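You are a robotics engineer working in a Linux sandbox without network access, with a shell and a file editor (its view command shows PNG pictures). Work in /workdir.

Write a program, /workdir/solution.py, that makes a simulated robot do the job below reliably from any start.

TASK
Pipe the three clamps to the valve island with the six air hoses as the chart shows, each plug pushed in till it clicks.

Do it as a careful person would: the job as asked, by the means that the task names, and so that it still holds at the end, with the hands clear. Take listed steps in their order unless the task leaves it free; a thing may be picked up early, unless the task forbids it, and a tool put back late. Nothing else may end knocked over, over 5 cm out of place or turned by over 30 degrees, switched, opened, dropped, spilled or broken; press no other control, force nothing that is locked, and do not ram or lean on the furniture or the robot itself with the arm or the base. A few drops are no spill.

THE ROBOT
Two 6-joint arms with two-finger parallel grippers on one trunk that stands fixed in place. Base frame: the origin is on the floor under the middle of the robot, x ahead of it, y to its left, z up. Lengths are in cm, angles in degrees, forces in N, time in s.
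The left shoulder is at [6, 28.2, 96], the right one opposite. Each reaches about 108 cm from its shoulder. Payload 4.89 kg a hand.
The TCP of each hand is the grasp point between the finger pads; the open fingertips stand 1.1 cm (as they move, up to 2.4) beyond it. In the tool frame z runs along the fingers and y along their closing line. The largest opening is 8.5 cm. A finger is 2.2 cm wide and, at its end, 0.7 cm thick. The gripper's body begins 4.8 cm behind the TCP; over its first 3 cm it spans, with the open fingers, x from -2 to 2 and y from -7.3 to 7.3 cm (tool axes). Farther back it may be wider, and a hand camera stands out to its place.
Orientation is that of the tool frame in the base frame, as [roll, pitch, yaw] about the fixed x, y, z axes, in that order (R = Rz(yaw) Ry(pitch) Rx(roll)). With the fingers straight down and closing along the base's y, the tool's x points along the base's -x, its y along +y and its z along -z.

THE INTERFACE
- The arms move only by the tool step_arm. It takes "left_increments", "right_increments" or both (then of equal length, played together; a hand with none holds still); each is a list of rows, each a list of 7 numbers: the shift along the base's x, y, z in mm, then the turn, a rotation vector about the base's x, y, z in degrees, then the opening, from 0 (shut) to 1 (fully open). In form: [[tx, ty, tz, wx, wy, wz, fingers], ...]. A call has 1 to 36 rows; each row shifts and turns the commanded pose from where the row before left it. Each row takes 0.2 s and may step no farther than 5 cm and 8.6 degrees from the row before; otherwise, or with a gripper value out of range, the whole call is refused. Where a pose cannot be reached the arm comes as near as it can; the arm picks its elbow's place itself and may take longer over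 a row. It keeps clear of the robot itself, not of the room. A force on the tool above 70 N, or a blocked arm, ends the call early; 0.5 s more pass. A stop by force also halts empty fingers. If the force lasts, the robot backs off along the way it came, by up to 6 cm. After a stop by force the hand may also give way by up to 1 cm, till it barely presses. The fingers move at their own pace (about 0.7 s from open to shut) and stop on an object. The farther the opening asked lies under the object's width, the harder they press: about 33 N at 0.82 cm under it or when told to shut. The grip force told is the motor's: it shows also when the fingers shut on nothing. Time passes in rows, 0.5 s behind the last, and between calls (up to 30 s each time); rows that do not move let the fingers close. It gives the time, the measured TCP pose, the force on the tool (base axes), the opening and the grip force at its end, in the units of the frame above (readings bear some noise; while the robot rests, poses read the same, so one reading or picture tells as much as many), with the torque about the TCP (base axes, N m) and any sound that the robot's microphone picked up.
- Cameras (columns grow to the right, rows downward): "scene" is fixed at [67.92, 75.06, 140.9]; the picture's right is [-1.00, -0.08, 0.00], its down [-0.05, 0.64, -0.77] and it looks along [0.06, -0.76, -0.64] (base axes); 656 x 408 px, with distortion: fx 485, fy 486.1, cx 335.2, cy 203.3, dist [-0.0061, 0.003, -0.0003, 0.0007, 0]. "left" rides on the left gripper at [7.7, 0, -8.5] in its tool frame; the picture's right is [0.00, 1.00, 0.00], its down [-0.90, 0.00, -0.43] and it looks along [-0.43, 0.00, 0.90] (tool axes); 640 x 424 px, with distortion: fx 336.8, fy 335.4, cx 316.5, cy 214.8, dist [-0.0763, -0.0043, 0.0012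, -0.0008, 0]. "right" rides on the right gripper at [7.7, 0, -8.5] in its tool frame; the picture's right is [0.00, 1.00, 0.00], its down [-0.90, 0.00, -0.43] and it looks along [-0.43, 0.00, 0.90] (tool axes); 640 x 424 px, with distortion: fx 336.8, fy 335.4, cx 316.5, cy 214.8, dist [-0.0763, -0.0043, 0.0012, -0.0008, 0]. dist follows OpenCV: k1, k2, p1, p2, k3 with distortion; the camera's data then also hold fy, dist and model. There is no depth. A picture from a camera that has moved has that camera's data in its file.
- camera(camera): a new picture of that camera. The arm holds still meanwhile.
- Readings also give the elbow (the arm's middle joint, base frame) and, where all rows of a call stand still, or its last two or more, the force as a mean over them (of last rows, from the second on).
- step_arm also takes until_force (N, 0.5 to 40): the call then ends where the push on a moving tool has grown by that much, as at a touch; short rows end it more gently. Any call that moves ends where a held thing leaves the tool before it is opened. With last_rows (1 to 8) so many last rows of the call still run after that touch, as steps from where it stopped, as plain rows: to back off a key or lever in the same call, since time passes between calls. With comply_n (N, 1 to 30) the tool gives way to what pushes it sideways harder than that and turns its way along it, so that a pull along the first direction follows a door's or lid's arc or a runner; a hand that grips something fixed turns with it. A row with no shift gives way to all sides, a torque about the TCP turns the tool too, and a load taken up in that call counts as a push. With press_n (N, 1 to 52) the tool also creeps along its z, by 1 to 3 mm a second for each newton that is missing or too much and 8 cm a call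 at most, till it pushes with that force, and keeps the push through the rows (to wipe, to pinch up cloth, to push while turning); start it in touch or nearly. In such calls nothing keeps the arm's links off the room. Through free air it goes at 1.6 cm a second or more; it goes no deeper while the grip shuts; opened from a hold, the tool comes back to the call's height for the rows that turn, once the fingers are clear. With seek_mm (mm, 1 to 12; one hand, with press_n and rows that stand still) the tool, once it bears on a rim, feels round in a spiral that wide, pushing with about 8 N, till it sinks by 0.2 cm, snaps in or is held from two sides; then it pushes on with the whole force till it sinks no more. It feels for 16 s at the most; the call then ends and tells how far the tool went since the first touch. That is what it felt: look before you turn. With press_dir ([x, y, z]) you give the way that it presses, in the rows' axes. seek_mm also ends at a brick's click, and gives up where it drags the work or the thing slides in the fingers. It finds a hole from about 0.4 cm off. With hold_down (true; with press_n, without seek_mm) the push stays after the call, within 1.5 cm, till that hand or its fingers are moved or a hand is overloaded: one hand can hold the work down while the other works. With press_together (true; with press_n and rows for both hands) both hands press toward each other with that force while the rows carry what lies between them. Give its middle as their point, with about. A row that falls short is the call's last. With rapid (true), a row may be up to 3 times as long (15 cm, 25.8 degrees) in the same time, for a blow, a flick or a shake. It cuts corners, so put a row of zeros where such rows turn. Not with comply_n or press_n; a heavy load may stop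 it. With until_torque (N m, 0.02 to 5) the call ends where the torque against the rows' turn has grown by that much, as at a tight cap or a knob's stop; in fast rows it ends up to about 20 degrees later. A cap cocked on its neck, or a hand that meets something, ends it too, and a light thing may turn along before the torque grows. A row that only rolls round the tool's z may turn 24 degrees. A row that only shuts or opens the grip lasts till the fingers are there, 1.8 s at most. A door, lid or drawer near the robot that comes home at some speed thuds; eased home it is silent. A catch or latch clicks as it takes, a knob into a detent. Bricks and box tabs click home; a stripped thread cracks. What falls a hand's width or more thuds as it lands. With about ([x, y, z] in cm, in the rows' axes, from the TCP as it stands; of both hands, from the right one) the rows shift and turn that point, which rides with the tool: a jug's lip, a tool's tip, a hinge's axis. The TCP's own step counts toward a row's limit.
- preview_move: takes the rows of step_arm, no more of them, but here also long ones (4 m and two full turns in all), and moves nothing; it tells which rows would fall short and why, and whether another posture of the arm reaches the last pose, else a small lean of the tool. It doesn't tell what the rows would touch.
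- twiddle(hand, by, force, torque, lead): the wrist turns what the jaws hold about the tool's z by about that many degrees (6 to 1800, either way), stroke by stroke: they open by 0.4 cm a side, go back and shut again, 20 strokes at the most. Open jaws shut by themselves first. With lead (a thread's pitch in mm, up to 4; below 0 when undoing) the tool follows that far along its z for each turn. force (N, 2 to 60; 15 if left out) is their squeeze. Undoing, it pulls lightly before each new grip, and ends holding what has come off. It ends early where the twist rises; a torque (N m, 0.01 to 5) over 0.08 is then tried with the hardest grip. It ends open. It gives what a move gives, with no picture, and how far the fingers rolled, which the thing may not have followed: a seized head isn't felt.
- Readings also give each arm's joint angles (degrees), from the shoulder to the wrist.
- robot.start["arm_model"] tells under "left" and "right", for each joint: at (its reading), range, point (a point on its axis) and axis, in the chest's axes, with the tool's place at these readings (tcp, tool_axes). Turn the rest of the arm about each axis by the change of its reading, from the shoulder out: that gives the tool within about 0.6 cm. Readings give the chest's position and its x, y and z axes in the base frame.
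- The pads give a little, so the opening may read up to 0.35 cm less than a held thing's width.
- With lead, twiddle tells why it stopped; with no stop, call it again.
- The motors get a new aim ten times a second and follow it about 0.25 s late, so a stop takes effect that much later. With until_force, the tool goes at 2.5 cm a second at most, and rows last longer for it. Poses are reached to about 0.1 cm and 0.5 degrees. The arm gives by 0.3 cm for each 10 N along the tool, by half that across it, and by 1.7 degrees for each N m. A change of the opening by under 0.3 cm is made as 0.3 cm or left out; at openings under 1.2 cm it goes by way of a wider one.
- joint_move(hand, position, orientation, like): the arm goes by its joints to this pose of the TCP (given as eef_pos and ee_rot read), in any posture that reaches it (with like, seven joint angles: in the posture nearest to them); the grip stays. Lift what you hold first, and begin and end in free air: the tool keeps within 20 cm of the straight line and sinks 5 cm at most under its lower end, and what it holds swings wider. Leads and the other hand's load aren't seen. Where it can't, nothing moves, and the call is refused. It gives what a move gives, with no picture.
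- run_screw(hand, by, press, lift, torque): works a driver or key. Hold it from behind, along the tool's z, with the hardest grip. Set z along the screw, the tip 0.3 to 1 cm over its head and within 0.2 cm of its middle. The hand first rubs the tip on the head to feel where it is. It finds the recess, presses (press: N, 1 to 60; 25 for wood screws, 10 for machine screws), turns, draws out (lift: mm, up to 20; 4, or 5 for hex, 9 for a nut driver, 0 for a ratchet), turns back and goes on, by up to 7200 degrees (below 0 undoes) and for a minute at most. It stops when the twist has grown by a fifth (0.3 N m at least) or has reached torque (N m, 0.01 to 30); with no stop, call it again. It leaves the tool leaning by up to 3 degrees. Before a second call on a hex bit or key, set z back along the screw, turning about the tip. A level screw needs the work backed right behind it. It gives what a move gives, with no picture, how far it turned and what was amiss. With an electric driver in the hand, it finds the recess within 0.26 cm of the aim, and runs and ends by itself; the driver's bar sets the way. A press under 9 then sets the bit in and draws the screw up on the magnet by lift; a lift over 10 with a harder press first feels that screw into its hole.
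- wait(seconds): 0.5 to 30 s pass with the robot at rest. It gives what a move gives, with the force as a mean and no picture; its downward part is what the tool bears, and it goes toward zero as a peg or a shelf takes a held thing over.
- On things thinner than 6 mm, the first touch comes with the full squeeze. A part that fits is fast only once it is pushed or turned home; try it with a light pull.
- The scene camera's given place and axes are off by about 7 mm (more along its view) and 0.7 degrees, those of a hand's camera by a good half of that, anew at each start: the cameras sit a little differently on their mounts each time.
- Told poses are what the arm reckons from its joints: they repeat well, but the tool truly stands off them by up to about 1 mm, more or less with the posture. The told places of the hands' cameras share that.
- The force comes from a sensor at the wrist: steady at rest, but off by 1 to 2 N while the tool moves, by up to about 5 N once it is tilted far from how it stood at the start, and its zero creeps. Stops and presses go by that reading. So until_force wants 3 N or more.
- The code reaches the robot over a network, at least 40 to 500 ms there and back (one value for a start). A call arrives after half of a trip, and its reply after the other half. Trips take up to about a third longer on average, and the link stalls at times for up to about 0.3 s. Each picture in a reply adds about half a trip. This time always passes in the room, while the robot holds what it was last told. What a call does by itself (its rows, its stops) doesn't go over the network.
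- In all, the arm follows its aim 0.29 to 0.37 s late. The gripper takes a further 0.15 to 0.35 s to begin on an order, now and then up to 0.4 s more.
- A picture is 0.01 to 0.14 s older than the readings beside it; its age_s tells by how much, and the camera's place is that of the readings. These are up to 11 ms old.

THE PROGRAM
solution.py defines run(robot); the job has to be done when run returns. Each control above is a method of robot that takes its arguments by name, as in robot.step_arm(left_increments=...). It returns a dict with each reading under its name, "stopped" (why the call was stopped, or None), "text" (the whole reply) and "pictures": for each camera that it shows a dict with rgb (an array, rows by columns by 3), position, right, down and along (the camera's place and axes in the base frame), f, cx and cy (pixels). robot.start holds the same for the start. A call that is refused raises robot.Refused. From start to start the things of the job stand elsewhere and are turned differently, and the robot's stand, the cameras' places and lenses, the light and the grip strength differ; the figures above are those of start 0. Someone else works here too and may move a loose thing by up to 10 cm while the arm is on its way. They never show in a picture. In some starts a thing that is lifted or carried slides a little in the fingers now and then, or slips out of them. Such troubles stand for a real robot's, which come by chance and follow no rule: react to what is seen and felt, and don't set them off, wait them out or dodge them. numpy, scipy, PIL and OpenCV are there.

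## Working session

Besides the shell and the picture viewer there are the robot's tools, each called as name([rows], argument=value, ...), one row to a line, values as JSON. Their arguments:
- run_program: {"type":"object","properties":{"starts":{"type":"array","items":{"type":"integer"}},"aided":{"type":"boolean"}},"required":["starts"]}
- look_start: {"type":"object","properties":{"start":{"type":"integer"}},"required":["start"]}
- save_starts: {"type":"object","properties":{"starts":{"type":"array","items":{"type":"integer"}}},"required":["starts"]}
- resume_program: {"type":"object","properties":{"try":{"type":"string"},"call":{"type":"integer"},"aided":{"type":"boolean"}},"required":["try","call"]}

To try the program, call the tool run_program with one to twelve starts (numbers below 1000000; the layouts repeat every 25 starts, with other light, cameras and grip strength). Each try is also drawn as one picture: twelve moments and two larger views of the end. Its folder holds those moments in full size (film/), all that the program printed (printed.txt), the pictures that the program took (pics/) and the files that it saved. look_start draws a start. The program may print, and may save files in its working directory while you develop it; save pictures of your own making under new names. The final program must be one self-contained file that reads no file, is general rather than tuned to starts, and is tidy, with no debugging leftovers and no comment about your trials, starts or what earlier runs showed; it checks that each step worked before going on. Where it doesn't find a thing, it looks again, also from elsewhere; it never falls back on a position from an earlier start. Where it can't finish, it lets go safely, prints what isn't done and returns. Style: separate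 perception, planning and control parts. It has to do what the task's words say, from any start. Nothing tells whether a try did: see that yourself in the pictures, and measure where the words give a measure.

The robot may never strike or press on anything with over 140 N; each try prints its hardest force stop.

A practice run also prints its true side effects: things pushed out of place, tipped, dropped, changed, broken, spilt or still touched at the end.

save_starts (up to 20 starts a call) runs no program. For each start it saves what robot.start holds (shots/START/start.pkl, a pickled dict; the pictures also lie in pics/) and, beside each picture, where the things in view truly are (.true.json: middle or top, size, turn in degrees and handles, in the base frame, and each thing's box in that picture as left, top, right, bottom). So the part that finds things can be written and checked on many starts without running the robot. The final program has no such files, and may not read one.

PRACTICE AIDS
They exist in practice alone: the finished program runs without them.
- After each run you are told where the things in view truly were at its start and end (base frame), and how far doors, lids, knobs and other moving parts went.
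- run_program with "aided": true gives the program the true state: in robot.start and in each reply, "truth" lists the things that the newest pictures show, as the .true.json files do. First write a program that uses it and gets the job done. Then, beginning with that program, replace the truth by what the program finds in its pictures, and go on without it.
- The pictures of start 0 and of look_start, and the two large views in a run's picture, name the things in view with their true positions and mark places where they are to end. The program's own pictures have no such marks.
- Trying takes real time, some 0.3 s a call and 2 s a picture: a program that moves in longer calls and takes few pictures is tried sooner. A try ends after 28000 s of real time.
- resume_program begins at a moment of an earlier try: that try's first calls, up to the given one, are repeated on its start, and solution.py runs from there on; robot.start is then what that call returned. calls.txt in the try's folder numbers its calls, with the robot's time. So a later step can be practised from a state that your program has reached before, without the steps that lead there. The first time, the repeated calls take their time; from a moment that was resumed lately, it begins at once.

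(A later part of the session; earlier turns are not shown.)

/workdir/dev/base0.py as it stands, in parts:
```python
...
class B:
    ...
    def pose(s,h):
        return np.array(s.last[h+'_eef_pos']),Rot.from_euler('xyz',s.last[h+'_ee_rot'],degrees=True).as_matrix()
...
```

View /workdir/v/a.png

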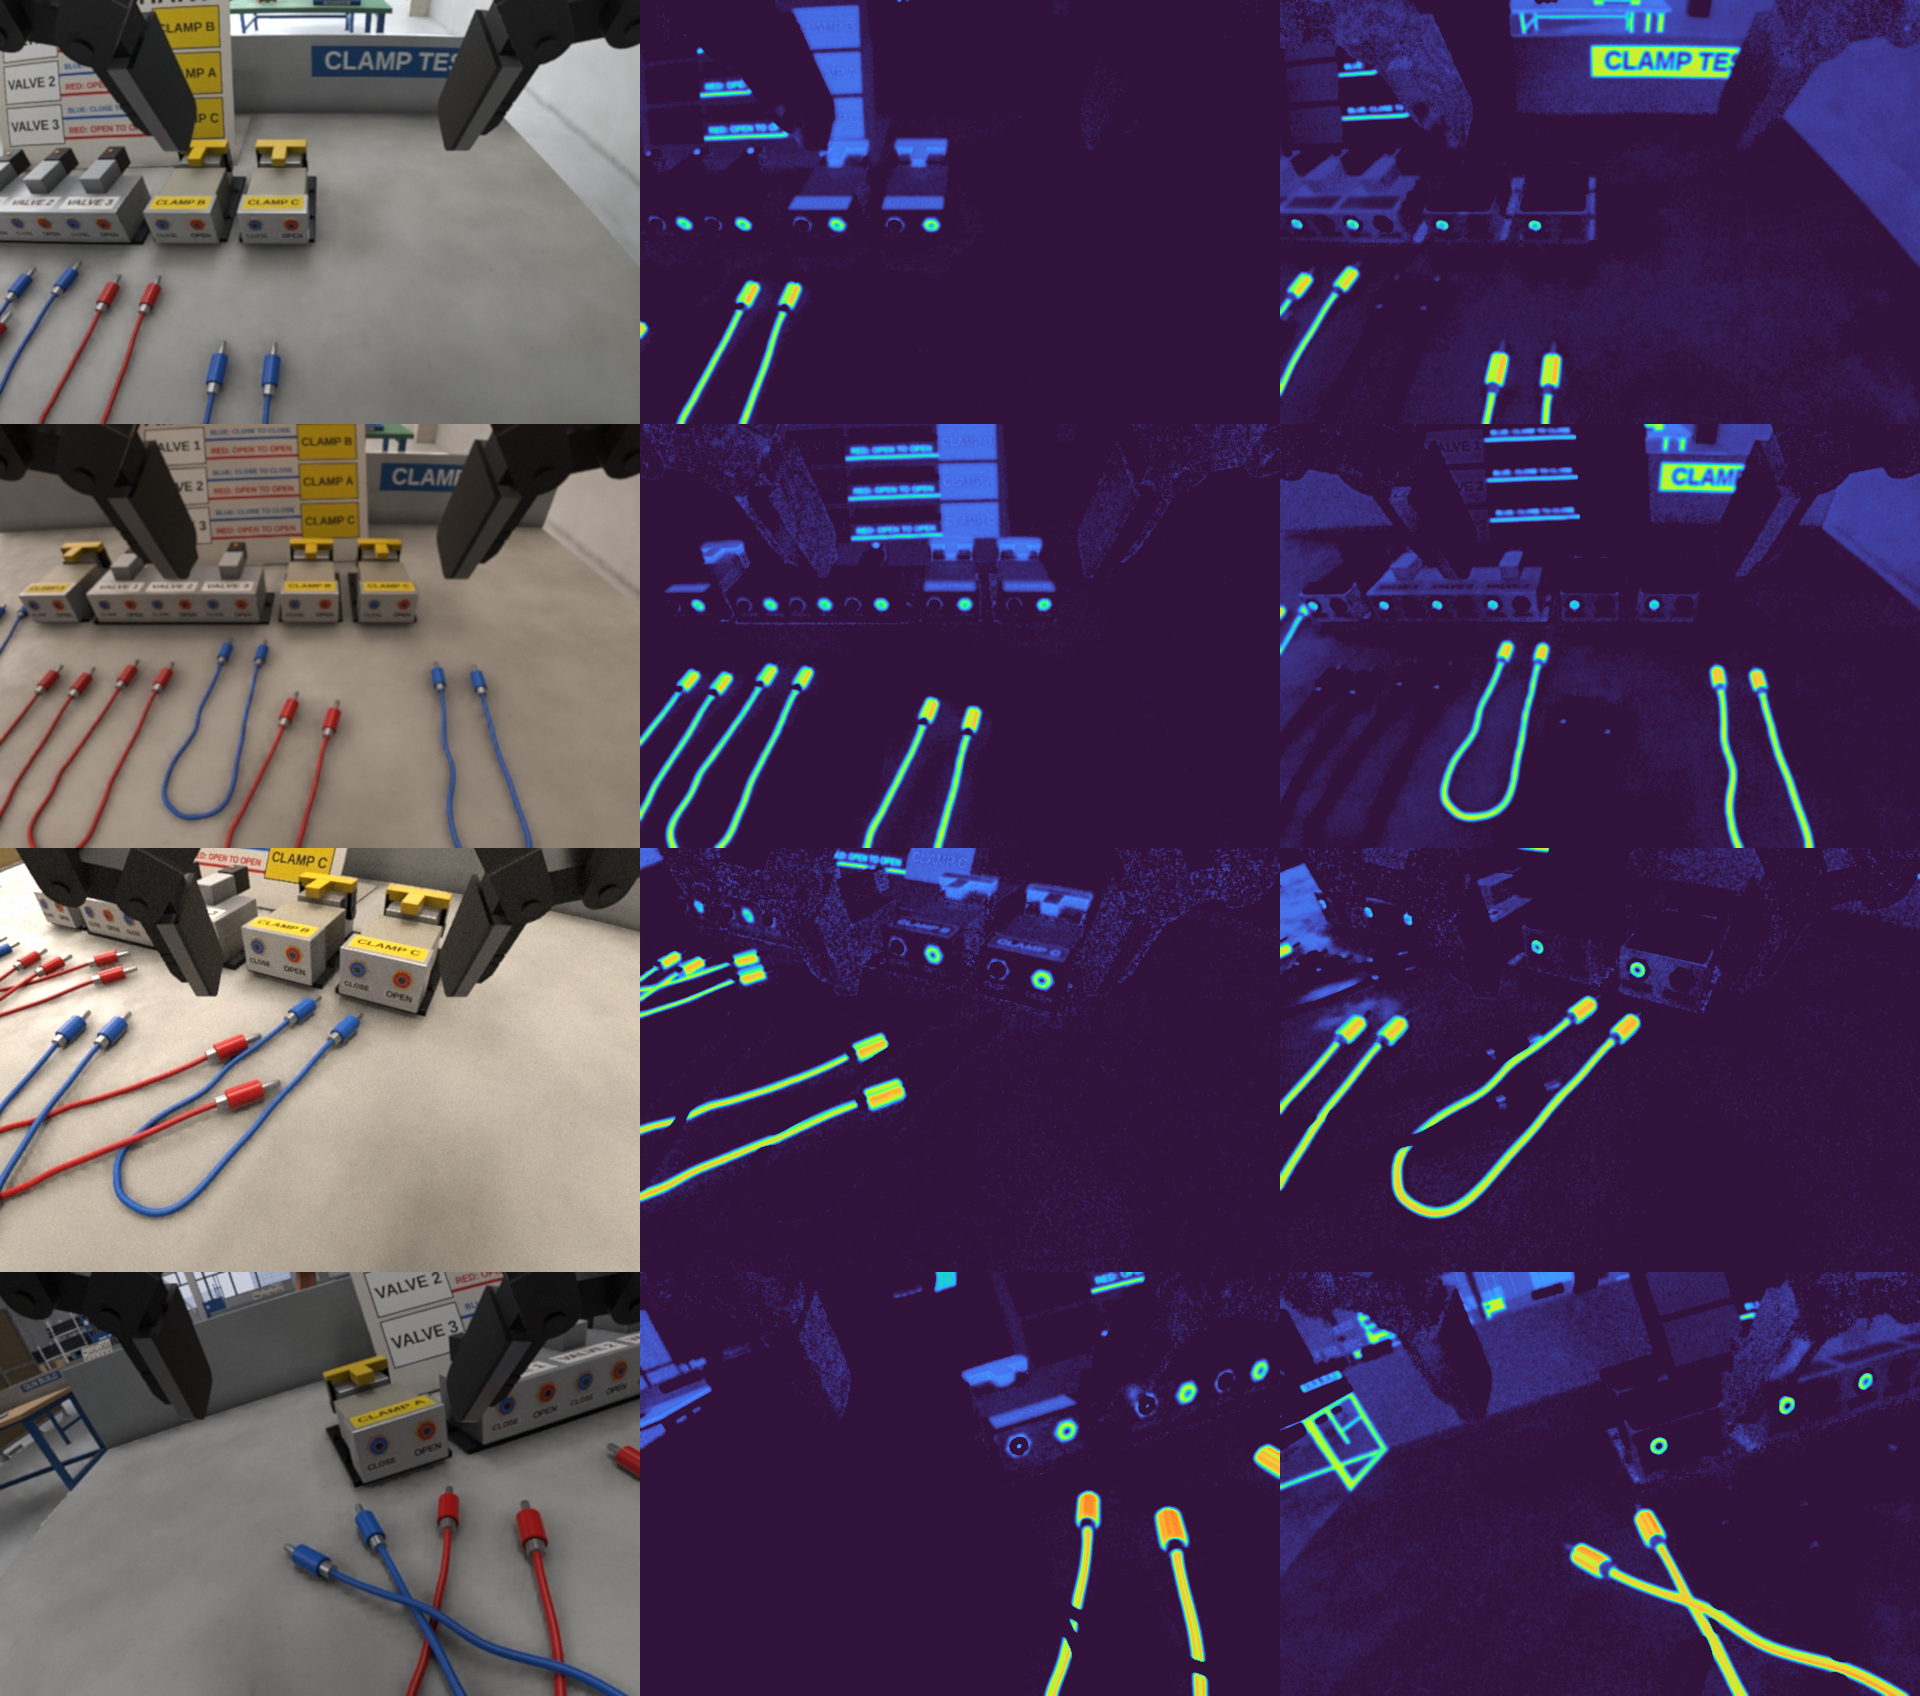

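```bash
cd /workdir; mkdir -p src; cat > src/10_head.py <<'EOF'
"""Pipe three clamps to a valve island with six push-in air hoses.

The program has three parts:
  perception  finds ports, labels, plugs and hoses in the hand cameras' pictures,
  planning    assigns hoses to ports and chooses hands, grasps and views,
  control     moves the arms, and grips, carries and pushes in the plugs.

Lengths are in cm and angles in degrees, in the robot's base frame.
"""
import itertools
from dataclasses import dataclass, field
from functools import cached_property

import cv2
import numpy as np
from scipy.optimize import least_squares, linear_sum_assignment
from scipy.spatial.transform import Rotation

HANDS = ("left", "right")
COLOURS = ("blue", "red")
UP = np.array([0.0, 0.0, 1.0])

# The parts. A plug is a steel nipple, a coloured body and a steel ferrule.
BODY_RADIUS, BODY_LENGTH = 0.75, 2.8
NIPPLE_RADIUS, NIPPLE_LENGTH = 0.28, 1.4
FERRULE_RADIUS, FERRULE_LENGTH = 0.55, 0.7
HOSE_RADIUS, HOSE_LENGTH = 0.24, 39.5
RING_DIAMETER, PORT_PITCH = 1.55, 4.1

# The gripper, with the fingers nearly shut.
FINGER_REACH, FINGER_WIDTH, FINGER_THICKNESS = 2.35, 2.2, 0.7
FULL_OPENING = 8.5


def unit(v):
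    return v / np.linalg.norm(v, axis=-1, keepdims=True)


def turn(rotation_vector):
    return Rotation.from_rotvec(rotation_vector, degrees=True).as_matrix()


def turn_between(a, b):
    """The rotation vector that takes orientation a to orientation b."""
    return Rotation.from_matrix(b @ a.T).as_rotvec(degrees=True)


def direction(heading, pitch=0.0):
    h, p = np.radians(heading), np.radians(pitch)
    return np.stack([np.cos(h) * np.cos(p), np.sin(h) * np.cos(p), np.sin(p) + 0 * h], axis=-1)


def heading_of(v):
    return np.degrees(np.arctan2(v[..., 1], v[..., 0]))


def wrap(angle):
    return (angle + 180.0) % 360.0 - 180.0


def ramp(value, low, high):
    return np.clip((value - low) / (high - low), 0.0, 1.0)


def tool_axes(heading, tilt, lean=0.0):
    """Fingers down and closing across `heading`, swung `tilt` towards it and `lean` about it."""
    return turn([0, 0, heading]) @ turn([lean, 0, 0]) @ turn([0, -tilt, 0]) @ np.diag([-1.0, 1.0, -1.0])


EOF
cat > src/20_view.py <<'EOF'
# ======================================================================================
# Perception
# ======================================================================================

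class View:
    """A hand camera's picture. `mount` (shift and turn, in camera axes) corrects its told pose."""

    def __init__(self, picture, hand, mount):
        self.hand, self.mount = hand, mount
        self.rgb = np.asarray(picture["rgb"])
        self.told_position = np.array(picture["position"], float)
        axes = np.array([picture["right"], picture["down"], picture["along"]], float).T
        self.told_axes = Rotation.from_matrix(axes).as_matrix()
        self.focal = np.array([picture["f"], picture.get("fy", picture["f"])], float)
        self.centre = np.array([picture["cx"], picture["cy"]], float)
        self.distortion = np.array(picture.get("dist", np.zeros(5)), float)

    @property
    def position(self):
        return self.told_position + self.told_axes @ self.mount[:3]

    @property
    def axes(self):
        return self.told_axes @ turn(self.mount[3:])

    def project(self, points):
        """Pixels of base-frame points; far outside the picture for points that it cannot show."""
        local = (np.asarray(points) - self.position) @ self.axes
        depth = np.maximum(local[..., 2], 1e-3)
        x, y = local[..., 0] / depth, local[..., 1] / depth
        k1, k2, p1, p2, k3 = self.distortion
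        r2 = x * x + y * y
        bounded = np.minimum(r2, 2.5)
        gain = 1 + bounded * (k1 + bounded * (k2 + bounded * k3))
        u = x * gain + 2 * p1 * x * y + p2 * (r2 + 2 * x * x)
        v = y * gain + p1 * (r2 + 2 * y * y) + 2 * p2 * x * y
        pixels = np.stack([u, v], axis=-1) * self.focal + self.centre
        return np.where((r2 < 2.5)[..., None], pixels, -999.0)

    def local_rays(self, pixels):
        matrix = np.array([[self.focal[0], 0, self.centre[0]], [0, self.focal[1], self.centre[1]], [0, 0, 1]])
        flat = np.asarray(pixels, float).reshape(-1, 1, 2)
        xy = cv2.undistortPointsIter(flat, matrix, self.distortion, None, None, (cv2.TERM_CRITERIA_COUNT, 12, 0))
        rays = np.concatenate([xy[:, 0], np.ones((len(flat), 1))], axis=1)
        return unit(rays).reshape(np.shape(pixels)[:-1] + (3,))

    def rays(self, pixels):
        return self.local_rays(pixels) @ self.axes.T

    def on_plane(self, pixels, point, normal=UP):
        rays = self.rays(pixels)
        return self.position + rays * (((point - self.position) @ normal) / (rays @ normal))[..., None]

    @staticmethod
    def sample(image, pixels, outside=0.0):
        flat = np.asarray(pixels, np.float32).reshape(-1, 2)
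        padded = np.zeros((-(-max(len(flat), 1) // 1024), 1024, 2), np.float32)
        padded.reshape(-1, 2)[:len(flat)] = flat
        values = cv2.remap(image, padded, None, cv2.INTER_LINEAR, borderValue=outside)
        return values.reshape(-1)[:len(flat)].reshape(np.shape(pixels)[:-1])

    def at(self, image, points, outside=0.0):
        return self.sample(image, self.project(points), outside)

    @cached_property
    def balanced(self):
        """The colour planes, scaled so that the grey bench top is 1 in each."""
        image = cv2.GaussianBlur(self.rgb.astype(np.float32), (0, 0), 0.6)
        bench = np.median(image[:int(0.6 * len(image)):4, ::4].reshape(-1, 3), axis=0)
        return cv2.split(image / np.maximum(bench, 8.0))

    @cached_property
    def brightness(self):
        return sum(self.balanced) / 3

    @cached_property
    def tint(self):
        """How strongly each pixel leans to a colour, whatever light falls on it: 0 for grey."""
        r, g, b = self.balanced
        return {"red": (r - np.maximum(g, b)) / (r + 0.15),
                "blue": (b - r) / (b + 0.15),
                "yellow": (np.minimum(r, g) - b) / (g + 0.15)}

    @cached_property
    def paint(self):
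        """How surely each pixel shows a hose or a plug body of a colour, from 0 to 1."""
        return {colour: ramp(self.tint[colour], 0.18, 0.42) for colour in COLOURS}

    @cached_property
    def hidden(self):
        """1 where the gripper's own dark fingers fill the picture."""
        dark = (self.brightness < 0.42) & (np.maximum(self.tint["red"], self.tint["blue"]) < 0.25)
        dark[:int(0.56 * len(dark))] = False
        dark = cv2.morphologyEx(dark.astype(np.uint8), cv2.MORPH_OPEN, np.ones((11, 11), np.uint8))
        labels = cv2.connectedComponents(dark)[1]
        fingers = np.isin(labels, [k for k in np.unique(labels[-1]) if k])
        return cv2.dilate(fingers.astype(np.float32), np.ones((5, 5), np.uint8))


EOF
cat > src/30_ports.py <<'EOF'
# ---- ports ---------------------------------------------------------------------------

@dataclass
class Ring:
    """A round patch of colour in a picture, which may be the collar of a port."""
    view: View
    colour: str
    pixel: np.ndarray
    span: float

    def fits(self, point):
        diameter = self.span * np.linalg.norm(point - self.view.position)
        return 0.65 < diameter / RING_DIAMETER < 1.4


@dataclass(eq=False)
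class Port:
    colour: str
    position: np.ndarray
    axis: np.ndarray = None


def find_rings(view):
    rings = []
    height, width = view.rgb.shape[:2]
    for colour, level in (("blue", 0.2), ("red", 0.3)):
        tint = view.tint[colour]
        outlines = cv2.findContours((tint > level).astype(np.uint8), cv2.RETR_EXTERNAL, cv2.CHAIN_APPROX_NONE)[0]
        for outline in outlines:
            x, y, w, h = cv2.boundingRect(outline)
            if min(w, h) < 5 or max(w, h) > 70 or min(x, y, width - x - w, height - y - h) < 4:
                continue
            window = np.s_[y - 3:y + h + 3, x - 3:x + w + 3]
            disc = np.zeros((h + 6, w + 6), np.uint8)
            cv2.drawContours(disc, [outline], 0, 1, cv2.FILLED, offset=(3 - x, 3 - y))
            shape = cv2.moments(disc)
            small, large = np.linalg.eigvalsh([[shape["mu20"], shape["mu11"]], [shape["mu11"], shape["mu02"]]])
            roundness = shape["m00"] ** 2 / (4 * np.pi * np.sqrt(max(small * large, 1e-9)))
            if roundness < 0.95 or large > 7 * small or view.hidden[window].any():
                continue
            soft = ramp(tint[window], level - 0.08, level + 0.08) * cv2.dilate(disc, np.ones((3, 3), np.uint8))
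            mass = cv2.moments(np.maximum(soft, cv2.erode(disc, np.ones((3, 3), np.uint8))).astype(np.float32))
            pixel = np.array([mass["m10"], mass["m01"]]) / mass["m00"] + (x - 3, y - 3)
            rays = view.local_rays(outline[:, 0])
            span = np.linalg.norm(rays[:, None] - rays[None], axis=-1).max() + 0.7 / view.focal[0]
            rings.append(Ring(view, colour, pixel, span))
    return rings


def meeting_point(first, second):
    """Where the rays to two rings pass closest, and by how much they miss."""
    rays = np.array([ring.view.rays(ring.pixel) for ring in (first, second)])
    origins = np.array([ring.view.position for ring in (first, second)])
    ranges = np.linalg.lstsq(rays.T * (1, -1), origins[1] - origins[0], rcond=None)[0]
    ends = origins + np.maximum(ranges, 0)[:, None] * rays
    return ends.mean(axis=0), np.linalg.norm(ends[0] - ends[1])


def find_port_row(rings):
    """The longest level row of rings that two views of one camera agree on: its middle and direction."""
    points, colours = [], []
    for first, second in itertools.combinations(rings, 2):
        if first.colour == second.colour and first.view.hand == second.view.hand and first.view is not second.view:
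            point, miss = meeting_point(first, second)
            parallax = np.linalg.norm(unit(point - first.view.position) - unit(point - second.view.position))
            if miss < 0.6 and parallax > 0.15 and first.fits(point) and second.fits(point):
                points.append(point)
                colours.append(first.colour)
    points, colours, best = np.array(points), np.array(colours), []
    for a, b in itertools.combinations(range(len(points)), 2):
        along = (points[b] - points[a]) * (1, 1, 0)
        if np.linalg.norm(along) < 7 or abs(unit(along)[1]) < 0.7:
            continue
        offsets = points - (points[a] + points[b]) / 2
        near = np.linalg.norm(np.cross(offsets, unit(along)), axis=1) < 1.3
        blue, red = points[near & (colours == "blue")], points[near & (colours == "red")]
        paired = abs(np.linalg.norm(blue[:, None] - red[None], axis=-1) - PORT_PITCH) < 0.8
        row = [*blue[paired.any(axis=1)], *red[paired.any(axis=0)]]
        best = max(best, row, key=len)
    if len(best) < 5:
        return None
    best = np.array(best)
    slope = np.polyfit(best[:, 1], best[:, 0], 1)[0]
    across = unit(np.array([slope, 1.0, 0.0]))
    middle = best.mean(axis=0)
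    reach = (best - middle) @ across
    return middle + across * (reach.max() + reach.min()) / 2, across


def gather_ports(rings, middle, across, slack):
    """Group the rings that lie on the row into ports, from left to right, each with its sightings."""
    sightings = []
    for ring in rings:
        ray, origin = ring.view.rays(ring.pixel), ring.view.position
        reach, place = np.linalg.lstsq(np.array([ray, -across]).T, middle - origin, rcond=None)[0]
        point = middle + place * across
        if reach > 0 and np.linalg.norm(origin + reach * ray - point) < slack and ring.fits(point):
            sightings.append((place, ring))
    ports = []
    for colour in COLOURS:
        own = sorted((s for s in sightings if s[1].colour == colour), key=lambda s: s[0])
        breaks = np.flatnonzero(np.diff([place for place, _ in own]) > 2.0) + 1
        for group in np.split(np.arange(len(own)), breaks):
            if len(group) >= 2:
                place = np.median([own[k][0] for k in group])
                ports.append((Port(colour, middle + place * across), [own[k][1] for k in group]))
    return sorted(ports, key=lambda entry: -entry[0].position @ across)


def adjust_ports_and_mounts(gathered, mounts):
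    """Bundle adjustment: refines the ports' places and each camera's seat on its hand, in place."""
    rings = [ring for _, seen in gathered for ring in seen]
    views = list({id(ring.view): ring.view for ring in rings}.values())
    port_of = np.array([k for k, (_, seen) in enumerate(gathered) for _ in seen])
    view_of = np.array([views.index(ring.view) for ring in rings])
    hand_of = np.array([HANDS.index(ring.view.hand) for ring in rings])
    rays = np.array([ring.view.local_rays(ring.pixel) for ring in rings])
    origins = np.array([ring.view.told_position for ring in rings])
    axes = np.array([ring.view.told_axes for ring in rings])
    count = len(gathered)

    def unpack(x):
        return x[:12].reshape(2, 6), x[12:12 + 3 * count].reshape(-1, 3), x[12 + 3 * count:].reshape(-1, 3)

    def misfit(x):
        seats, places, wander = unpack(x)
        local = np.einsum("nij,ni->nj", axes, places[port_of] - origins - wander[view_of]) - seats[hand_of, :3]
        local = np.einsum("nij,ni->nj", turn(seats[:, 3:])[hand_of], local)
        error = (unit(local) - rays) / 0.0007
        error /= (1 + (error ** 2).sum(axis=1, keepdims=True) / 4) ** 0.35
        spread = places - places.mean(axis=0)
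        off_line = spread[:, 0] - spread[:, 1] * (spread[:, 0] @ spread[:, 1]) / (spread[:, 1] @ spread[:, 1])
        return np.concatenate([error.ravel(), seats.ravel() / 0.4, wander.ravel() / 0.04,
                               spread[:, 2] / 0.05, off_line / 0.1])

    start = np.concatenate([mounts[hand] for hand in HANDS] + [port.position for port, _ in gathered]
                           + [np.zeros(3 * len(views))])
    seats, places, _ = unpack(least_squares(misfit, start, method="lm", max_nfev=40 * len(start)).x)
    for hand, seat in zip(HANDS, seats):
        mounts[hand][:] = seat
    across = unit(np.array([np.polyfit(places[:, 1], places[:, 0], 1)[0], 1.0, 0.0]))
    for (port, _), place in zip(gathered, places):
        port.position, port.axis = place, np.cross(across, UP)
    return places.mean(axis=0), across


def locate_ports(views, mounts):
    """All ports that the views show, from left to right; calibrates the cameras on the way."""
    rings = [ring for view in views for ring in find_rings(view)]
    row = find_port_row(rings)
    if row is None:
        return []
    for slack in (1.4, 0.4):
        gathered = gather_ports(rings, *row, slack)
        if len(gathered) < 4:
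            return []
        row = adjust_ports_and_mounts(gathered, mounts)
    return [port for port, _ in gathered]


EOF
cat > dev/lib.py <<'EOF'
import glob,pickle,sys,time,json,os
import numpy as np,cv2
def load(upto='99'):
    g={'__name__':'sol'}
    import types; m=types.ModuleType('sol'); sys.modules['sol']=m
    src=''.join(open(f).read() for f in sorted(glob.glob('/workdir/src/*.py')) if os.path.basename(f)[:2]<=upto)
    open('/tmp/sol_src.py','w').write(src)
    exec(compile(src,'/tmp/sol_src.py','exec'),m.__dict__); return m
def survey(S,d):
    L=pickle.load(open(d+'/log.pkl','rb')); mounts={h:np.zeros(6) for h in S.HANDS}
    V=[S.View(r['pictures'][k['camera']],k['camera'],mounts[k['camera']]) for n,k,r in L if n=='camera' and k['camera']!='scene']
    T={}
    for n,k,r in L:
        for t in r.get('truth',[]):
            if 'plug' in t['name']: T[tuple(np.round(t['centre'][:2]))]=t
    return V,mounts,list(T.values())
np.set_printoptions(suppress=True,precision=2,linewidth=200)
EOF
cat > dev/t1.py <<'EOF'
from lib import *
S=load()
for d in sorted(glob.glob('/workdir/runs/008_*')):
    V,mounts,T=survey(S,d); t=time.time()
    r0=S.find_port_row([r for v in V[2:8] for r in S.find_rings(v)])
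    P=S.locate_ports(V,mounts); X=np.array([p.position for p in P])
    print(d[-7:],len(P),''.join(p.colour[0] for p in P),'%.1fs'%(time.time()-t),r0[0],X.mean(0),'hd %.2f'%S.heading_of(P[0].axis),mounts['left'],mounts['right'])
    print('    ',-np.diff(X[:,1]),X[:,0].std().round(3),X[:,2].std().round(3))
EOF
cd dev; python3 t1.py
```

```text
_start1 12 brbrbrbrbrbr 3.9s [83.54  0.42 77.74] [83.6   0.9  77.92] hd 0.07 [ 0.04  0.22 -0.1  -0.21 -0.13  0.12] [-0.04 -0.13  0.59 -0.14  0.12 -0.03]
     [4.2  7.4  4.01 3.99 3.98 4.   4.   7.4  4.19 6.8  4.2 ] 0.031 0.006
start10 12 brbrbrbrbrbr 9.2s [78.75 11.14 78.02] [78.5  10.92 78.01] hd 0.11 [-0.2  -0.38  0.2  -0.07 -0.64  0.46] [-0.19  0.14  0.55  0.13  0.    0.07]
     [4.19 7.4  3.99 4.   4.   3.99 4.01 7.39 4.21 6.81 4.2 ] 0.039 0.006
start12 12 brbrbrbrbrbr 7.3s [88.51 -4.48 77.72] [88.52 -4.2  77.96] hd 0.02 [-0.47 -0.1   0.02 -0.08  0.44 -0.13] [-0.19  0.28  0.48 -0.17 -0.18 -0.03]
     [4.2  7.39 4.   3.99 4.   3.99 4.   7.39 4.2  6.79 4.19] 0.029 0.004
start15 12 brbrbrbrbrbr 3.6s [78.3  -4.16 78.16] [78.57 -4.05 78.02] hd 0.00 [ 0.24 -0.19 -0.27 -0.16 -0.17 -0.33] [-0.09  0.22 -0.83 -0.08 -0.17 -0.19]
     [4.2  7.39 3.99 3.99 3.99 4.   3.99 7.38 4.2  6.78 4.19] 0.019 0.006
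_start2 12 brbrbrbrbrbr 5.8s [88.2  -4.57 77.8 ] [88.5  -4.13 77.98] hd 0.01 [ 0.06 -0.12 -1.03 -0.38 -0.15 -0.14] [-0.04  0.11  0.23 -0.26  0.01  0.34]
     [4.2  7.41 4.   4.   4.01 4.   4.01 7.41 4.21 6.8  4.21] 0.025 0.006
start25 12 brbrbrbrbrbr 7.1s [88.66  0.25 77.82] [88.5   0.88 78.03] hd -0.07 [ 0.08 -0.    0.48 -0.3   0.08 -0.36] [-0.09 -0.28  0.68 -0.29  0.39  0.09]
     [4.21 7.41 4.01 4.01 4.   4.   4.   7.41 4.2  6.8  4.2 ] 0.031 0.005
_start3 12 brbrbrbrbrbr 8.7s [88.54 -4.36 77.68] [88.65 -4.12 77.97] hd -0.10 [ 0.04  0.56  0.58 -0.09 -0.12  0.62] [-0.12 -0.01 -0.15 -0.13 -0.14  0.17]
     [4.21 7.4  4.   4.   3.99 4.   3.99 7.39 4.19 6.79 4.19] 0.042 0.006
_start4 12 brbrbrbrbrbr 7.1s [88.2   5.08 78.18] [88.56  5.89 77.96] hd -0.03 [ 0.08  0.02 -0.96 -0.17  0.2   0.33] [ 0.3  -0.2  -0.75 -0.04  0.19 -0.19]
     [4.21 7.41 4.01 3.99 4.   4.01 4.   7.41 4.19 6.8  4.19] 0.023 0.004
_start5 12 brbrbrbrbrbr 6.0s [78.57  5.36 77.92] [78.5   5.97 78.03] hd -0.06 [ 0.08 -0.08  0.55 -0.02  0.28 -0.54] [ 0.26 -0.01 -0.52 -0.02  0.37  0.37]
     [4.21 7.41 4.   4.   4.01 3.98 3.99 7.4  4.19 6.79 4.19] 0.032 0.005
_start6 12 brbrbrbrbrbr 7.0s [83.46 -9.42 77.69] [83.53 -9.1  77.95] hd 0.10 [ 0.26  0.01  0.21 -0.03 -0.04 -0.44] [-0.09  0.36 -0.06  0.11 -0.3  -0.08]
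     [4.2  7.39 4.   4.   4.   4.   4.   7.41 4.2  6.81 4.2 ] 0.038 0.007
_start7 12 brbrbrbrbrbr 5.7s [83.34 10.72 77.9 ] [83.63 10.97 77.97] hd 0.06 [ 0.26  0.09 -0.44  0.05 -0.37 -0.01] [-0.32  0.58 -0.73 -0.15 -0.38  0.13]
     [4.2  7.4  4.   4.   4.   3.99 3.99 7.39 4.2  6.8  4.19] 0.03 0.004
_start8 12 brbrbrbrbrbr 6.8s [83.47 -9.46 78.07] [83.48 -9.06 77.87] hd -0.06 [-0.31 -0.05 -0.53 -0.2   0.31  0.33] [ 0.01 -0.1  -0.27  0.21  0.27  0.37]
     [4.21 7.4  4.01 4.   4.   4.   3.99 7.4  4.2  6.79 4.19] 0.029 0.005
```

```bash
cd /workdir; sed -i 's/method="lm", max_nfev=40 \* len(start))/method="lm", ftol=1e-4, x_scale=0.1)/' src/30_ports.py
cat > src/40_plugs.py <<'EOF'
# ---- plugs ---------------------------------------------------------------------------

@dataclass(eq=False)
class Plug:
    """A plug by the middle of its coloured body and its axis, which points to the nipple."""
    colour: str
    centre: np.ndarray
    axis: np.ndarray
    score: float = 1.0

    @property
    def heading(self):
        return heading_of(self.axis)

    @property
    def tip(self):
        return self.centre + self.axis * (BODY_LENGTH / 2 + NIPPLE_LENGTH)

    @property
    def tail(self):
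        return self.centre - self.axis * (BODY_LENGTH / 2 + FERRULE_LENGTH)


def seated_plug(port):
    return Plug(port.colour, port.position - port.axis * BODY_LENGTH / 2, port.axis)


def facing_axes(view, centre, axis):
    """Two unit vectors across a plug's axis: towards the camera, and sideways to it."""
    side = unit(np.cross(axis, view.position - centre))
    return np.cross(side, axis), side


def plug_likeness(view, colour, centres, axes):
    """How well plugs at these poses match the picture: a coloured body between two steel ends."""
    near, side = facing_axes(view, centres, axes)
    other = view.paint[COLOURS[1 - COLOURS.index(colour)]]
    half = BODY_LENGTH / 2

    def share(image, stations, radius, angles):
        t, a = (grid.ravel() for grid in np.meshgrid(stations, np.radians(angles)))
        frame = np.stack([axes, near, side], axis=-2)
        offsets = np.stack([t, radius * np.cos(a), radius * np.sin(a)], axis=-1)
        return view.at(image, centres[..., None, :] + offsets @ frame).mean(axis=-1)

    own = view.paint[colour]
    body = share(own + 0.45 * other, np.linspace(0.25 - half, half - 0.25, 5), BODY_RADIUS, (-52, -20, 20, 52))
    ferrule = share(own, [-half - 0.5 * FERRULE_LENGTH], FERRULE_RADIUS, (-50, 0, 50))
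    nose = share(own, [half + 0.35, half + 0.7], BODY_RADIUS, (-45, 0, 45))
    flanks = share(own, (-0.9, 0.0, 0.9), BODY_RADIUS + 0.4, (-90, 90))
    hose = share(own + 0.5 * other, -half - FERRULE_LENGTH - np.array([0.45, 0.8, 1.15]), HOSE_RADIUS, [0])
    return body - 0.35 * ferrule - 0.35 * nose - 0.3 * flanks + 0.25 * (hose - 1)


def outline_of(view, plug):
    """Points on the edge of a plug's coloured body, with their outward directions."""
    near, side = facing_axes(view, plug.centre, plug.axis)
    sight = view.position - plug.centre
    graze = BODY_RADIUS / (sight @ near)
    points, outward = [], []
    for sign in (-1, 1):
        rim = graze * near + sign * np.sqrt(1 - graze ** 2) * side
        for station in np.linspace(-0.4, 0.4, 7) * BODY_LENGTH:
            points.append(plug.centre + station * plug.axis + BODY_RADIUS * rim)
            outward.append(rim)
    for sign, stub in ((-1, FERRULE_RADIUS), (1, NIPPLE_RADIUS)):
        radius = stub if sign * (sight @ plug.axis) > BODY_LENGTH / 2 else BODY_RADIUS
        for angle in np.radians([-36, -18, 0, 18, 36]):
            points.append(plug.centre + sign * BODY_LENGTH / 2 * plug.axis
                          + radius * (np.cos(angle) * near + np.sin(angle) * side))
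            outward.append(sign * plug.axis)
    return np.array(points), np.array(outward)


def find_edges(view, plug, reach):
    """Where the body's colour ends along each outward line: pixels, image normals, and which were found."""
    points, outward = outline_of(view, plug)
    pixels = view.project(points)
    normals = unit(view.project(points + 0.1 * outward) - pixels)
    scale = view.focal[0] / np.linalg.norm(plug.centre - view.position)
    steps = np.linspace(-1, 1, 41) * max(3.0, reach * scale)
    lines = pixels[:, None] + steps[:, None] * normals[:, None]
    profiles = view.sample(view.tint[plug.colour], lines)
    level = 0.55 * max(np.percentile(profiles[:, :15], 75), 0.4)
    falls = (profiles[:, :-1] >= level) & (profiles[:, 1:] < level)
    index = np.argmin(np.where(falls, abs(steps[:-1]), np.inf), axis=1)
    rows = np.arange(len(points))
    inner, outer = profiles[rows, index], profiles[rows, index + 1]
    offsets = steps[index] + (steps[1] - steps[0]) * (inner - level) / np.maximum(inner - outer, 1e-6)
    return pixels + offsets[:, None] * normals, normals, falls.any(axis=1)


def fit_plug(views, guess, spread, frame=None):
    """Fits a plug's pose to the edges of its body.

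    `spread` says how far the guess may be off: along the three axes of `frame` (by default ahead,
    sideways and up), in heading and in pitch. The result's score is the share of edges that agree.
    """
    if frame is None:
        frame = turn([0, 0, guess.heading])

    def posed(x):
        axis = turn(frame[:, 2] * x[3]) @ turn(frame[:, 1] * -x[4]) @ guess.axis
        return Plug(guess.colour, guess.centre + frame @ x[:3], axis)

    def errors(x, edges):
        plug = posed(x)
        return np.concatenate([((view.project(outline_of(view, plug)[0]) - pixels) * normals).sum(axis=1)[found] + x[5]
                               for view, (pixels, normals, found) in zip(views, edges)])

    x, prior = np.zeros(6), np.array([*spread, 0.6])
    for reach in (0.6, 0.35):
        edges = [find_edges(view, posed(x), reach) for view in views]
        for _ in range(3):
            error = errors(x, edges)
            slope = np.array([(errors(x + step, edges) - error) / 0.01 for step in 0.01 * np.eye(6)]).T
            weight = 1 / (0.7 ** 2 + error ** 2 / 2)
            x = x - np.linalg.solve(slope.T * weight @ slope + np.diag(prior ** -2),
                                    slope.T * weight @ error + x / prior ** 2)
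    plug = posed(x)
    plug.score = (abs(errors(x, edges)) < 1.5).sum() / sum(len(found) for _, _, found in edges)
    return plug


def find_plugs(view, axis_height, allowed):
    """The plugs that lie on the bench in a picture, where `allowed` (a test of points) lets them be."""
    painted = (np.maximum(*view.paint.values()) > 0.5).astype(np.uint8)
    depth = cv2.distanceTransform(painted, cv2.DIST_L2, 5)
    rows, columns = np.nonzero(depth >= 2.0)
    if not len(rows):
        return []
    points = view.on_plane(np.stack([columns, rows], axis=1), UP * axis_height)
    sight = points - view.position
    ranges = np.linalg.norm(sight, axis=1)
    keep = (depth[rows, columns] * ranges / view.focal[0] > 0.47) & (sight @ view.axes[:, 2] > 0) & (ranges < 75)
    points = points[keep & allowed(points)]
    points = np.unique(np.round(points / 0.25) * 0.25 * (1, 1, 0) + UP * axis_height, axis=0)
    headings = np.arange(-180.0, 180.0, 10.0)
    found = []
    for colour in COLOURS:
        nearby = cv2.dilate(view.paint[colour], np.ones((9, 9), np.uint8))
        spots = points[view.at(nearby, points) > 0.5]
        if not len(spots):
            continue
        centres, axes = np.broadcast_arrays(spots[:, None], direction(headings)[None])
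        scores = plug_likeness(view, colour, centres, axes)
        found += [Plug(colour, spots[k], direction(headings[scores[k].argmax()]), scores[k].max())
                  for k in np.flatnonzero(scores.max(axis=1) > 0.5)]
    plugs = []
    for plug in sorted(found, key=lambda p: -p.score):
        if all(abs((plug.centre - p.centre) @ p.axis) > 2.4
               or np.linalg.norm(np.cross(plug.centre - p.centre, p.axis)) > 1.2 for p in plugs):
            plugs.append(plug)
    for plug in plugs:
        fitted = fit_plug([view], plug, (0.3, 0.2, 0.001, 8.0, 0.01))
        plug.centre, plug.axis = fitted.centre, fitted.axis
    return plugs


EOF
cat > dev/t2.py <<'EOF'
from lib import *
S=load()
D=[]
for d in sorted(glob.glob('/workdir/runs/008_*')):
    V,mounts,T=survey(S,d); t=time.time()
    P=S.locate_ports(V,mounts); D.append((d,mounts,[(p.colour,p.position,p.axis) for p in P]))
    face=np.mean([p.position[0] for p in P]); t1=time.time()-t
    TC=np.array([t['centre'] for t in T]); E=[]; sc=[]; false=[]; t=time.time(); cnt=[]
    for i,v in enumerate(V):
        pl=S.find_plugs(v,74.75,lambda p:(p[:,0]<face+8)&(p[:,0]>30))
        cnt.append(len(pl))
        for p in pl:
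            c=p.centre+0.35*p.axis; k=np.argmin(np.linalg.norm(TC-c,axis=1)); e=c-TC[k]
            if np.linalg.norm(e)>1: false.append((i,p.colour[0],p.centre[:2].round(1).tolist(),round(float(p.score),2))); continue
            dh=(p.heading-T[k]['yaw']-90+90)%180-90
            E.append([e@p.axis,np.cross(p.axis,e)[2],dh,abs(p.heading)>90,p.score])
    E=np.array(E)
    print(d[-7:],'%.1f %.1f'%(t1,(time.time()-t)/len(V)),len(T),cnt,E.mean(0),E.std(0),E[:,4].min().round(2)); print('    ',false)
pickle.dump(D,open('/workdir/dev/cal008.pkl','wb'))
EOF
cd dev; python3 t2.py
```

```text
_start1 3.5 0.1 10 [11, 11, 10, 9, 9, 7, 9, 8, 11, 9, 7, 6, 7, 7, 7, 4] [-0.07 -0.02  0.04  0.    0.91] [0.08 0.09 2.96 0.   0.06] 0.55
     [(0, 'b', [73.3, -22.7], 0.94), (1, 'b', [73.2, -22.8], 0.92), (1, 'b', [73.1, -27.6], 0.9), (1, 'r', [70.6, 12.1], 0.52), (3, 'b', [73.1, -27.6], 0.96), (3, 'b', [73.2, -22.8], 0.95), (5, 'b', [73.3, -22.8], 0.98), (5, 'b', [73.2, -27.6], 0.95), (7, 'b', [73.3, -22.8], 0.96), (7, 'b', [73.3, -27.6], 0.93), (8, 'r', [87.2, 9.6], 0.54), (9, 'b', [73.3, -22.8], 1.0), (9, 'b', [73.3, -27.5], 0.97), (9, 'r', [87.2, -13.7], 0.62), (11, 'b', [73.3, -22.8], 1.0), (11, 'b', [73.2, -27.5], 0.99), (13, 'b', [73.3, -22.8], 1.0), (13, 'b', [73.2, -27.6], 0.96), (14, 'r', [88.9, 10.0], 0.51), (15, 'b', [73.3, -22.8], 0.99), (15, 'b', [73.2, -27.6], 0.98)]
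start10 8.1 0.1 10 [12, 8, 11, 6, 6, 2, 6, 3, 7, 5, 7, 1, 6, 1, 4, 0] [-0.09  0.01  2.23  0.01  0.87] [ 0.19  0.1  22.5   0.11  0.12] 0.5
     [(0, 'b', [63.0, -15.7], 0.98), (0, 'b', [63.0, -10.9], 0.97), (1, 'b', [62.8, -15.7], 0.92), (1, 'b', [62.9, -10.9], 0.88), (2, 'b', [63.0, -10.4], 0.54), (3, 'b', [62.9, -15.7], 0.95), (3, 'b', [63.0, -10.9], 0.89), (9, 'b', [63.0, -10.9], 0.99), (9, 'b', [62.8, -15.7], 0.54)]
start12 6.8 0.1 10 [10, 10, 9, 10, 6, 9, 8, 10, 8, 10, 6, 8, 8, 10, 5, 7] [-0.12 -0.11  0.53  0.    0.86] [0.12 0.07 9.59 0.   0.1 ] 0.5
     [(1, 'b', [76.9, -39.1], 0.92), (1, 'b', [77.5, -34.3], 0.85), (3, 'b', [76.9, -39.0], 0.95), (3, 'b', [77.5, -34.3], 0.9), (5, 'b', [76.9, -39.0], 0.99), (5, 'b', [77.5, -34.3], 0.95), (7, 'b', [77.5, -34.3], 0.99), (7, 'b', [76.9, -39.0], 0.96), (9, 'b', [76.9, -39.0], 1.0), (9, 'b', [77.5, -34.3], 0.99), (11, 'b', [77.5, -34.3], 1.0), (11, 'b', [76.9, -39.0], 0.99), (13, 'b', [76.9, -39.1], 1.0), (13, 'b', [77.5, -34.3], 1.0), (15, 'b', [76.9, -39.0], 1.0), (15, 'b', [77.5, -34.3], 0.98)]
start15 3.2 0.1 10 [10, 12, 8, 12, 5, 9, 5, 9, 9, 9, 3, 8, 3, 6, 2, 6] [ 0.01  0.03 -1.82  0.04  0.88] [ 0.2   0.05 12.5   0.2   0.09] 0.55
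     [(1, 'b', [74.0, -38.6], 0.93), (1, 'b', [76.7, -34.7], 0.91), (3, 'b', [74.0, -38.6], 0.97), (3, 'b', [76.8, -34.7], 0.87), (5, 'b', [76.9, -34.7], 0.79), (5, 'b', [74.1, -38.6], 0.79), (7, 'b', [74.0, -38.6], 0.99), (7, 'b', [76.8, -34.7], 0.91), (9, 'b', [74.0, -38.6], 0.99), (9, 'b', [76.8, -34.7], 0.89), (11, 'b', [74.0, -38.6], 0.99), (11, 'b', [76.8, -34.7], 0.88), (13, 'b', [74.0, -38.6], 0.94), (13, 'b', [76.8, -34.7], 0.89), (15, 'b', [74.1, -38.6], 0.95), (15, 'b', [76.9, -34.7], 0.8)]
_start2 5.1 0.1 10 [8, 11, 10, 11, 7, 11, 8, 10, 12, 10, 6, 8, 8, 10, 6, 8] [-0.15 -0.01  0.55  0.    0.91] [0.09 0.1  9.59 0.   0.09] 0.55
     [(1, 'b', [77.7, -36.9], 0.94), (1, 'b', [76.0, -32.4], 0.93), (3, 'b', [76.0, -32.4], 0.97), (3, 'b', [77.7, -36.9], 0.96), (5, 'b', [76.1, -32.5], 1.0), (5, 'b', [77.7, -37.0], 0.99), (5, 'r', [95.1, 1.8], 0.56), (7, 'b', [76.0, -32.4], 0.99), (7, 'b', [77.7, -36.9], 0.98), (8, 'r', [81.9, -0.9], 0.76), (8, 'r', [80.3, -20.1], 0.58), (9, 'b', [76.0, -32.4], 0.99), (9, 'b', [77.7, -36.9], 0.98), (11, 'b', [76.1, -32.4], 1.0), (11, 'b', [77.7, -36.9], 1.0), (13, 'b', [76.1, -32.5], 1.0), (13, 'b', [77.8, -37.0], 1.0), (15, 'b', [76.0, -32.5], 1.0), (15, 'b', [77.7, -37.0], 0.99)]
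start25 6.7 0.1 10 [10, 11, 9, 10, 8, 11, 8, 10, 9, 14, 7, 9, 7, 10, 6, 7] [-0.09  0.03 -0.23  0.02  0.9 ] [ 0.13  0.1  10.81  0.12  0.11] 0.52
     [(1, 'b', [74.9, -31.3], 0.93), (1, 'b', [73.7, -26.6], 0.86), (3, 'b', [74.9, -31.2], 0.97), (3, 'b', [73.7, -26.6], 0.87), (5, 'b', [74.9, -31.3], 0.99), (5, 'b', [73.8, -26.6], 0.88), (5, 'r', [94.7, 17.6], 0.57), (7, 'b', [74.9, -31.2], 0.96), (7, 'b', [73.8, -26.6], 0.89), (9, 'b', [74.9, -31.2], 0.97), (9, 'b', [73.8, -26.6], 0.89), (9, 'b', [81.9, 30.4], 0.51), (11, 'b', [74.9, -31.2], 0.99), (11, 'b', [73.8, -26.6], 0.91), (11, 'r', [93.1, 17.8], 0.56), (13, 'b', [75.0, -31.2], 0.98), (13, 'b', [73.8, -26.6], 0.9), (15, 'b', [75.0, -31.3], 1.0), (15, 'b', [73.7, -26.6], 0.87)]
_start3 7.8 0.1 10 [9, 11, 9, 11, 9, 11, 8, 10, 8, 12, 7, 9, 7, 10, 7, 8] [-0.01  0.04 -0.87  0.02  0.9 ] [ 0.13  0.09 12.47  0.12  0.1 ] 0.53
     [(1, 'b', [80.6, -34.5], 0.95), (1, 'b', [78.2, -30.3], 0.91), (3, 'b', [80.6, -34.5], 0.96), (3, 'b', [78.2, -30.4], 0.95), (4, 'r', [94.9, 5.2], 0.6), (5, 'b', [80.6, -34.5], 0.97), (5, 'b', [78.3, -30.4], 0.97), (5, 'r', [95.2, 1.8], 0.5), (7, 'b', [80.7, -34.5], 0.97), (7, 'b', [78.3, -30.4], 0.95), (9, 'b', [80.6, -34.5], 0.99), (9, 'b', [78.3, -30.4], 0.96), (9, 'b', [82.1, 27.6], 0.55), (11, 'b', [78.3, -30.3], 1.0), (11, 'b', [80.7, -34.5], 0.99), (13, 'b', [80.7, -34.5], 1.0), (13, 'b', [78.3, -30.3], 0.99), (15, 'b', [78.3, -30.4], 0.99), (15, 'b', [80.6, -34.5], 0.98)]
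_start4 6.6 0.1 10 [12, 10, 12, 10, 11, 8, 11, 8, 12, 11, 8, 8, 10, 9, 8, 5] [-0.11 -0.    1.13  0.    0.89] [0.12 0.07 9.78 0.   0.08] 0.59
     [(0, 'b', [83.7, -18.3], 0.94), (0, 'b', [84.5, -13.6], 0.93), (1, 'b', [83.6, -18.3], 0.95), (1, 'b', [84.5, -13.5], 0.92), (2, 'b', [83.6, -18.2], 0.94), (2, 'b', [84.4, -13.5], 0.94), (3, 'b', [83.6, -18.3], 0.94), (3, 'b', [84.5, -13.5], 0.93), (4, 'b', [84.5, -13.5], 0.95), (4, 'b', [83.6, -18.3], 0.73), (5, 'b', [84.5, -13.5], 0.87), (5, 'b', [83.7, -18.3], 0.73), (6, 'b', [84.5, -13.5], 0.96), (6, 'b', [83.6, -18.3], 0.87), (7, 'b', [83.7, -18.3], 0.96), (7, 'b', [84.5, -13.5], 0.95), (8, 'b', [83.5, -18.0], 0.97), (8, 'b', [84.4, -13.3], 0.96), (9, 'b', [83.6, -18.3], 0.99), (9, 'b', [84.5, -13.5], 0.98), (9, 'r', [80.0, 17.8], 0.74), (11, 'b', [83.6, -18.3], 1.0), (11, 'b', [84.5, -13.5], 0.99), (12, 'b', [84.5, -13.4], 0.99), (13, 'b', [83.7, -18.3], 1.0), (13, 'b', [84.5, -13.6], 0.99), (13, 'r', [93.0, 14.0], 0.52), (15, 'b', [84.5, -13.6], 0.97), (15, 'b', [83.7, -18.3], 0.91)]
_start5 5.9 0.1 11 [10, 10, 9, 8, 7, 8, 7, 8, 6, 8, 8, 7, 6, 8, 5, 6] [-0.07  0.07  0.28  0.01  0.9 ] [0.11 0.05 6.55 0.09 0.09] 0.58
     [(1, 'b', [74.8, -29.8], 0.94), (3, 'b', [74.8, -29.8], 0.95), (5, 'b', [74.9, -29.9], 0.97), (7, 'b', [74.8, -29.8], 0.99), (9, 'b', [74.8, -29.8], 1.0), (11, 'b', [74.8, -29.8], 0.99), (13, 'b', [74.8, -29.8], 0.99), (14, 'r', [82.6, 5.8], 0.63), (15, 'b', [74.9, -29.8], 0.97), (15, 'r', [82.6, 6.3], 0.52)]
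_start6 7.2 0.1 10 [9, 12, 7, 11, 6, 7, 6, 8, 6, 9, 6, 7, 6, 7, 5, 5] [-0.11  0.01 -0.14  0.01  0.91] [0.13 0.08 7.08 0.09 0.09] 0.52
     [(1, 'b', [67.0, -37.1], 0.9), (1, 'b', [64.9, -32.9], 0.89), (3, 'b', [65.0, -32.8], 0.95), (3, 'b', [67.1, -37.1], 0.94), (5, 'b', [67.1, -37.1], 0.69), (7, 'b', [67.2, -37.1], 0.71), (11, 'b', [65.0, -32.8], 0.6)]
_start7 5.4 0.1 10 [12, 9, 10, 8, 10, 4, 10, 5, 9, 6, 9, 3, 10, 4, 8, 3] [0.01 0.07 1.63 0.   0.91] [ 0.09  0.07 10.16  0.    0.09] 0.58
     [(0, 'b', [62.3, -17.2], 0.95), (0, 'b', [62.2, -12.4], 0.94), (1, 'b', [62.3, -17.2], 0.95), (1, 'b', [62.2, -12.4], 0.87), (3, 'b', [62.3, -17.2], 0.96), (3, 'b', [62.2, -12.4], 0.89), (9, 'b', [62.3, -12.4], 0.72)]
_start8 6.4 0.1 10 [9, 12, 7, 12, 6, 8, 6, 8, 7, 11, 5, 7, 6, 8, 4, 6] [-0.18  0.04 -0.36  0.01  0.92] [0.12 0.14 3.26 0.09 0.07] 0.59
     [(1, 'b', [61.8, -27.3], 0.96), (1, 'b', [62.6, -32.0], 0.95), (3, 'b', [61.8, -27.3], 0.99), (3, 'b', [62.6, -32.0], 0.99), (14, 'r', [89.2, -2.1], 0.53)]
```

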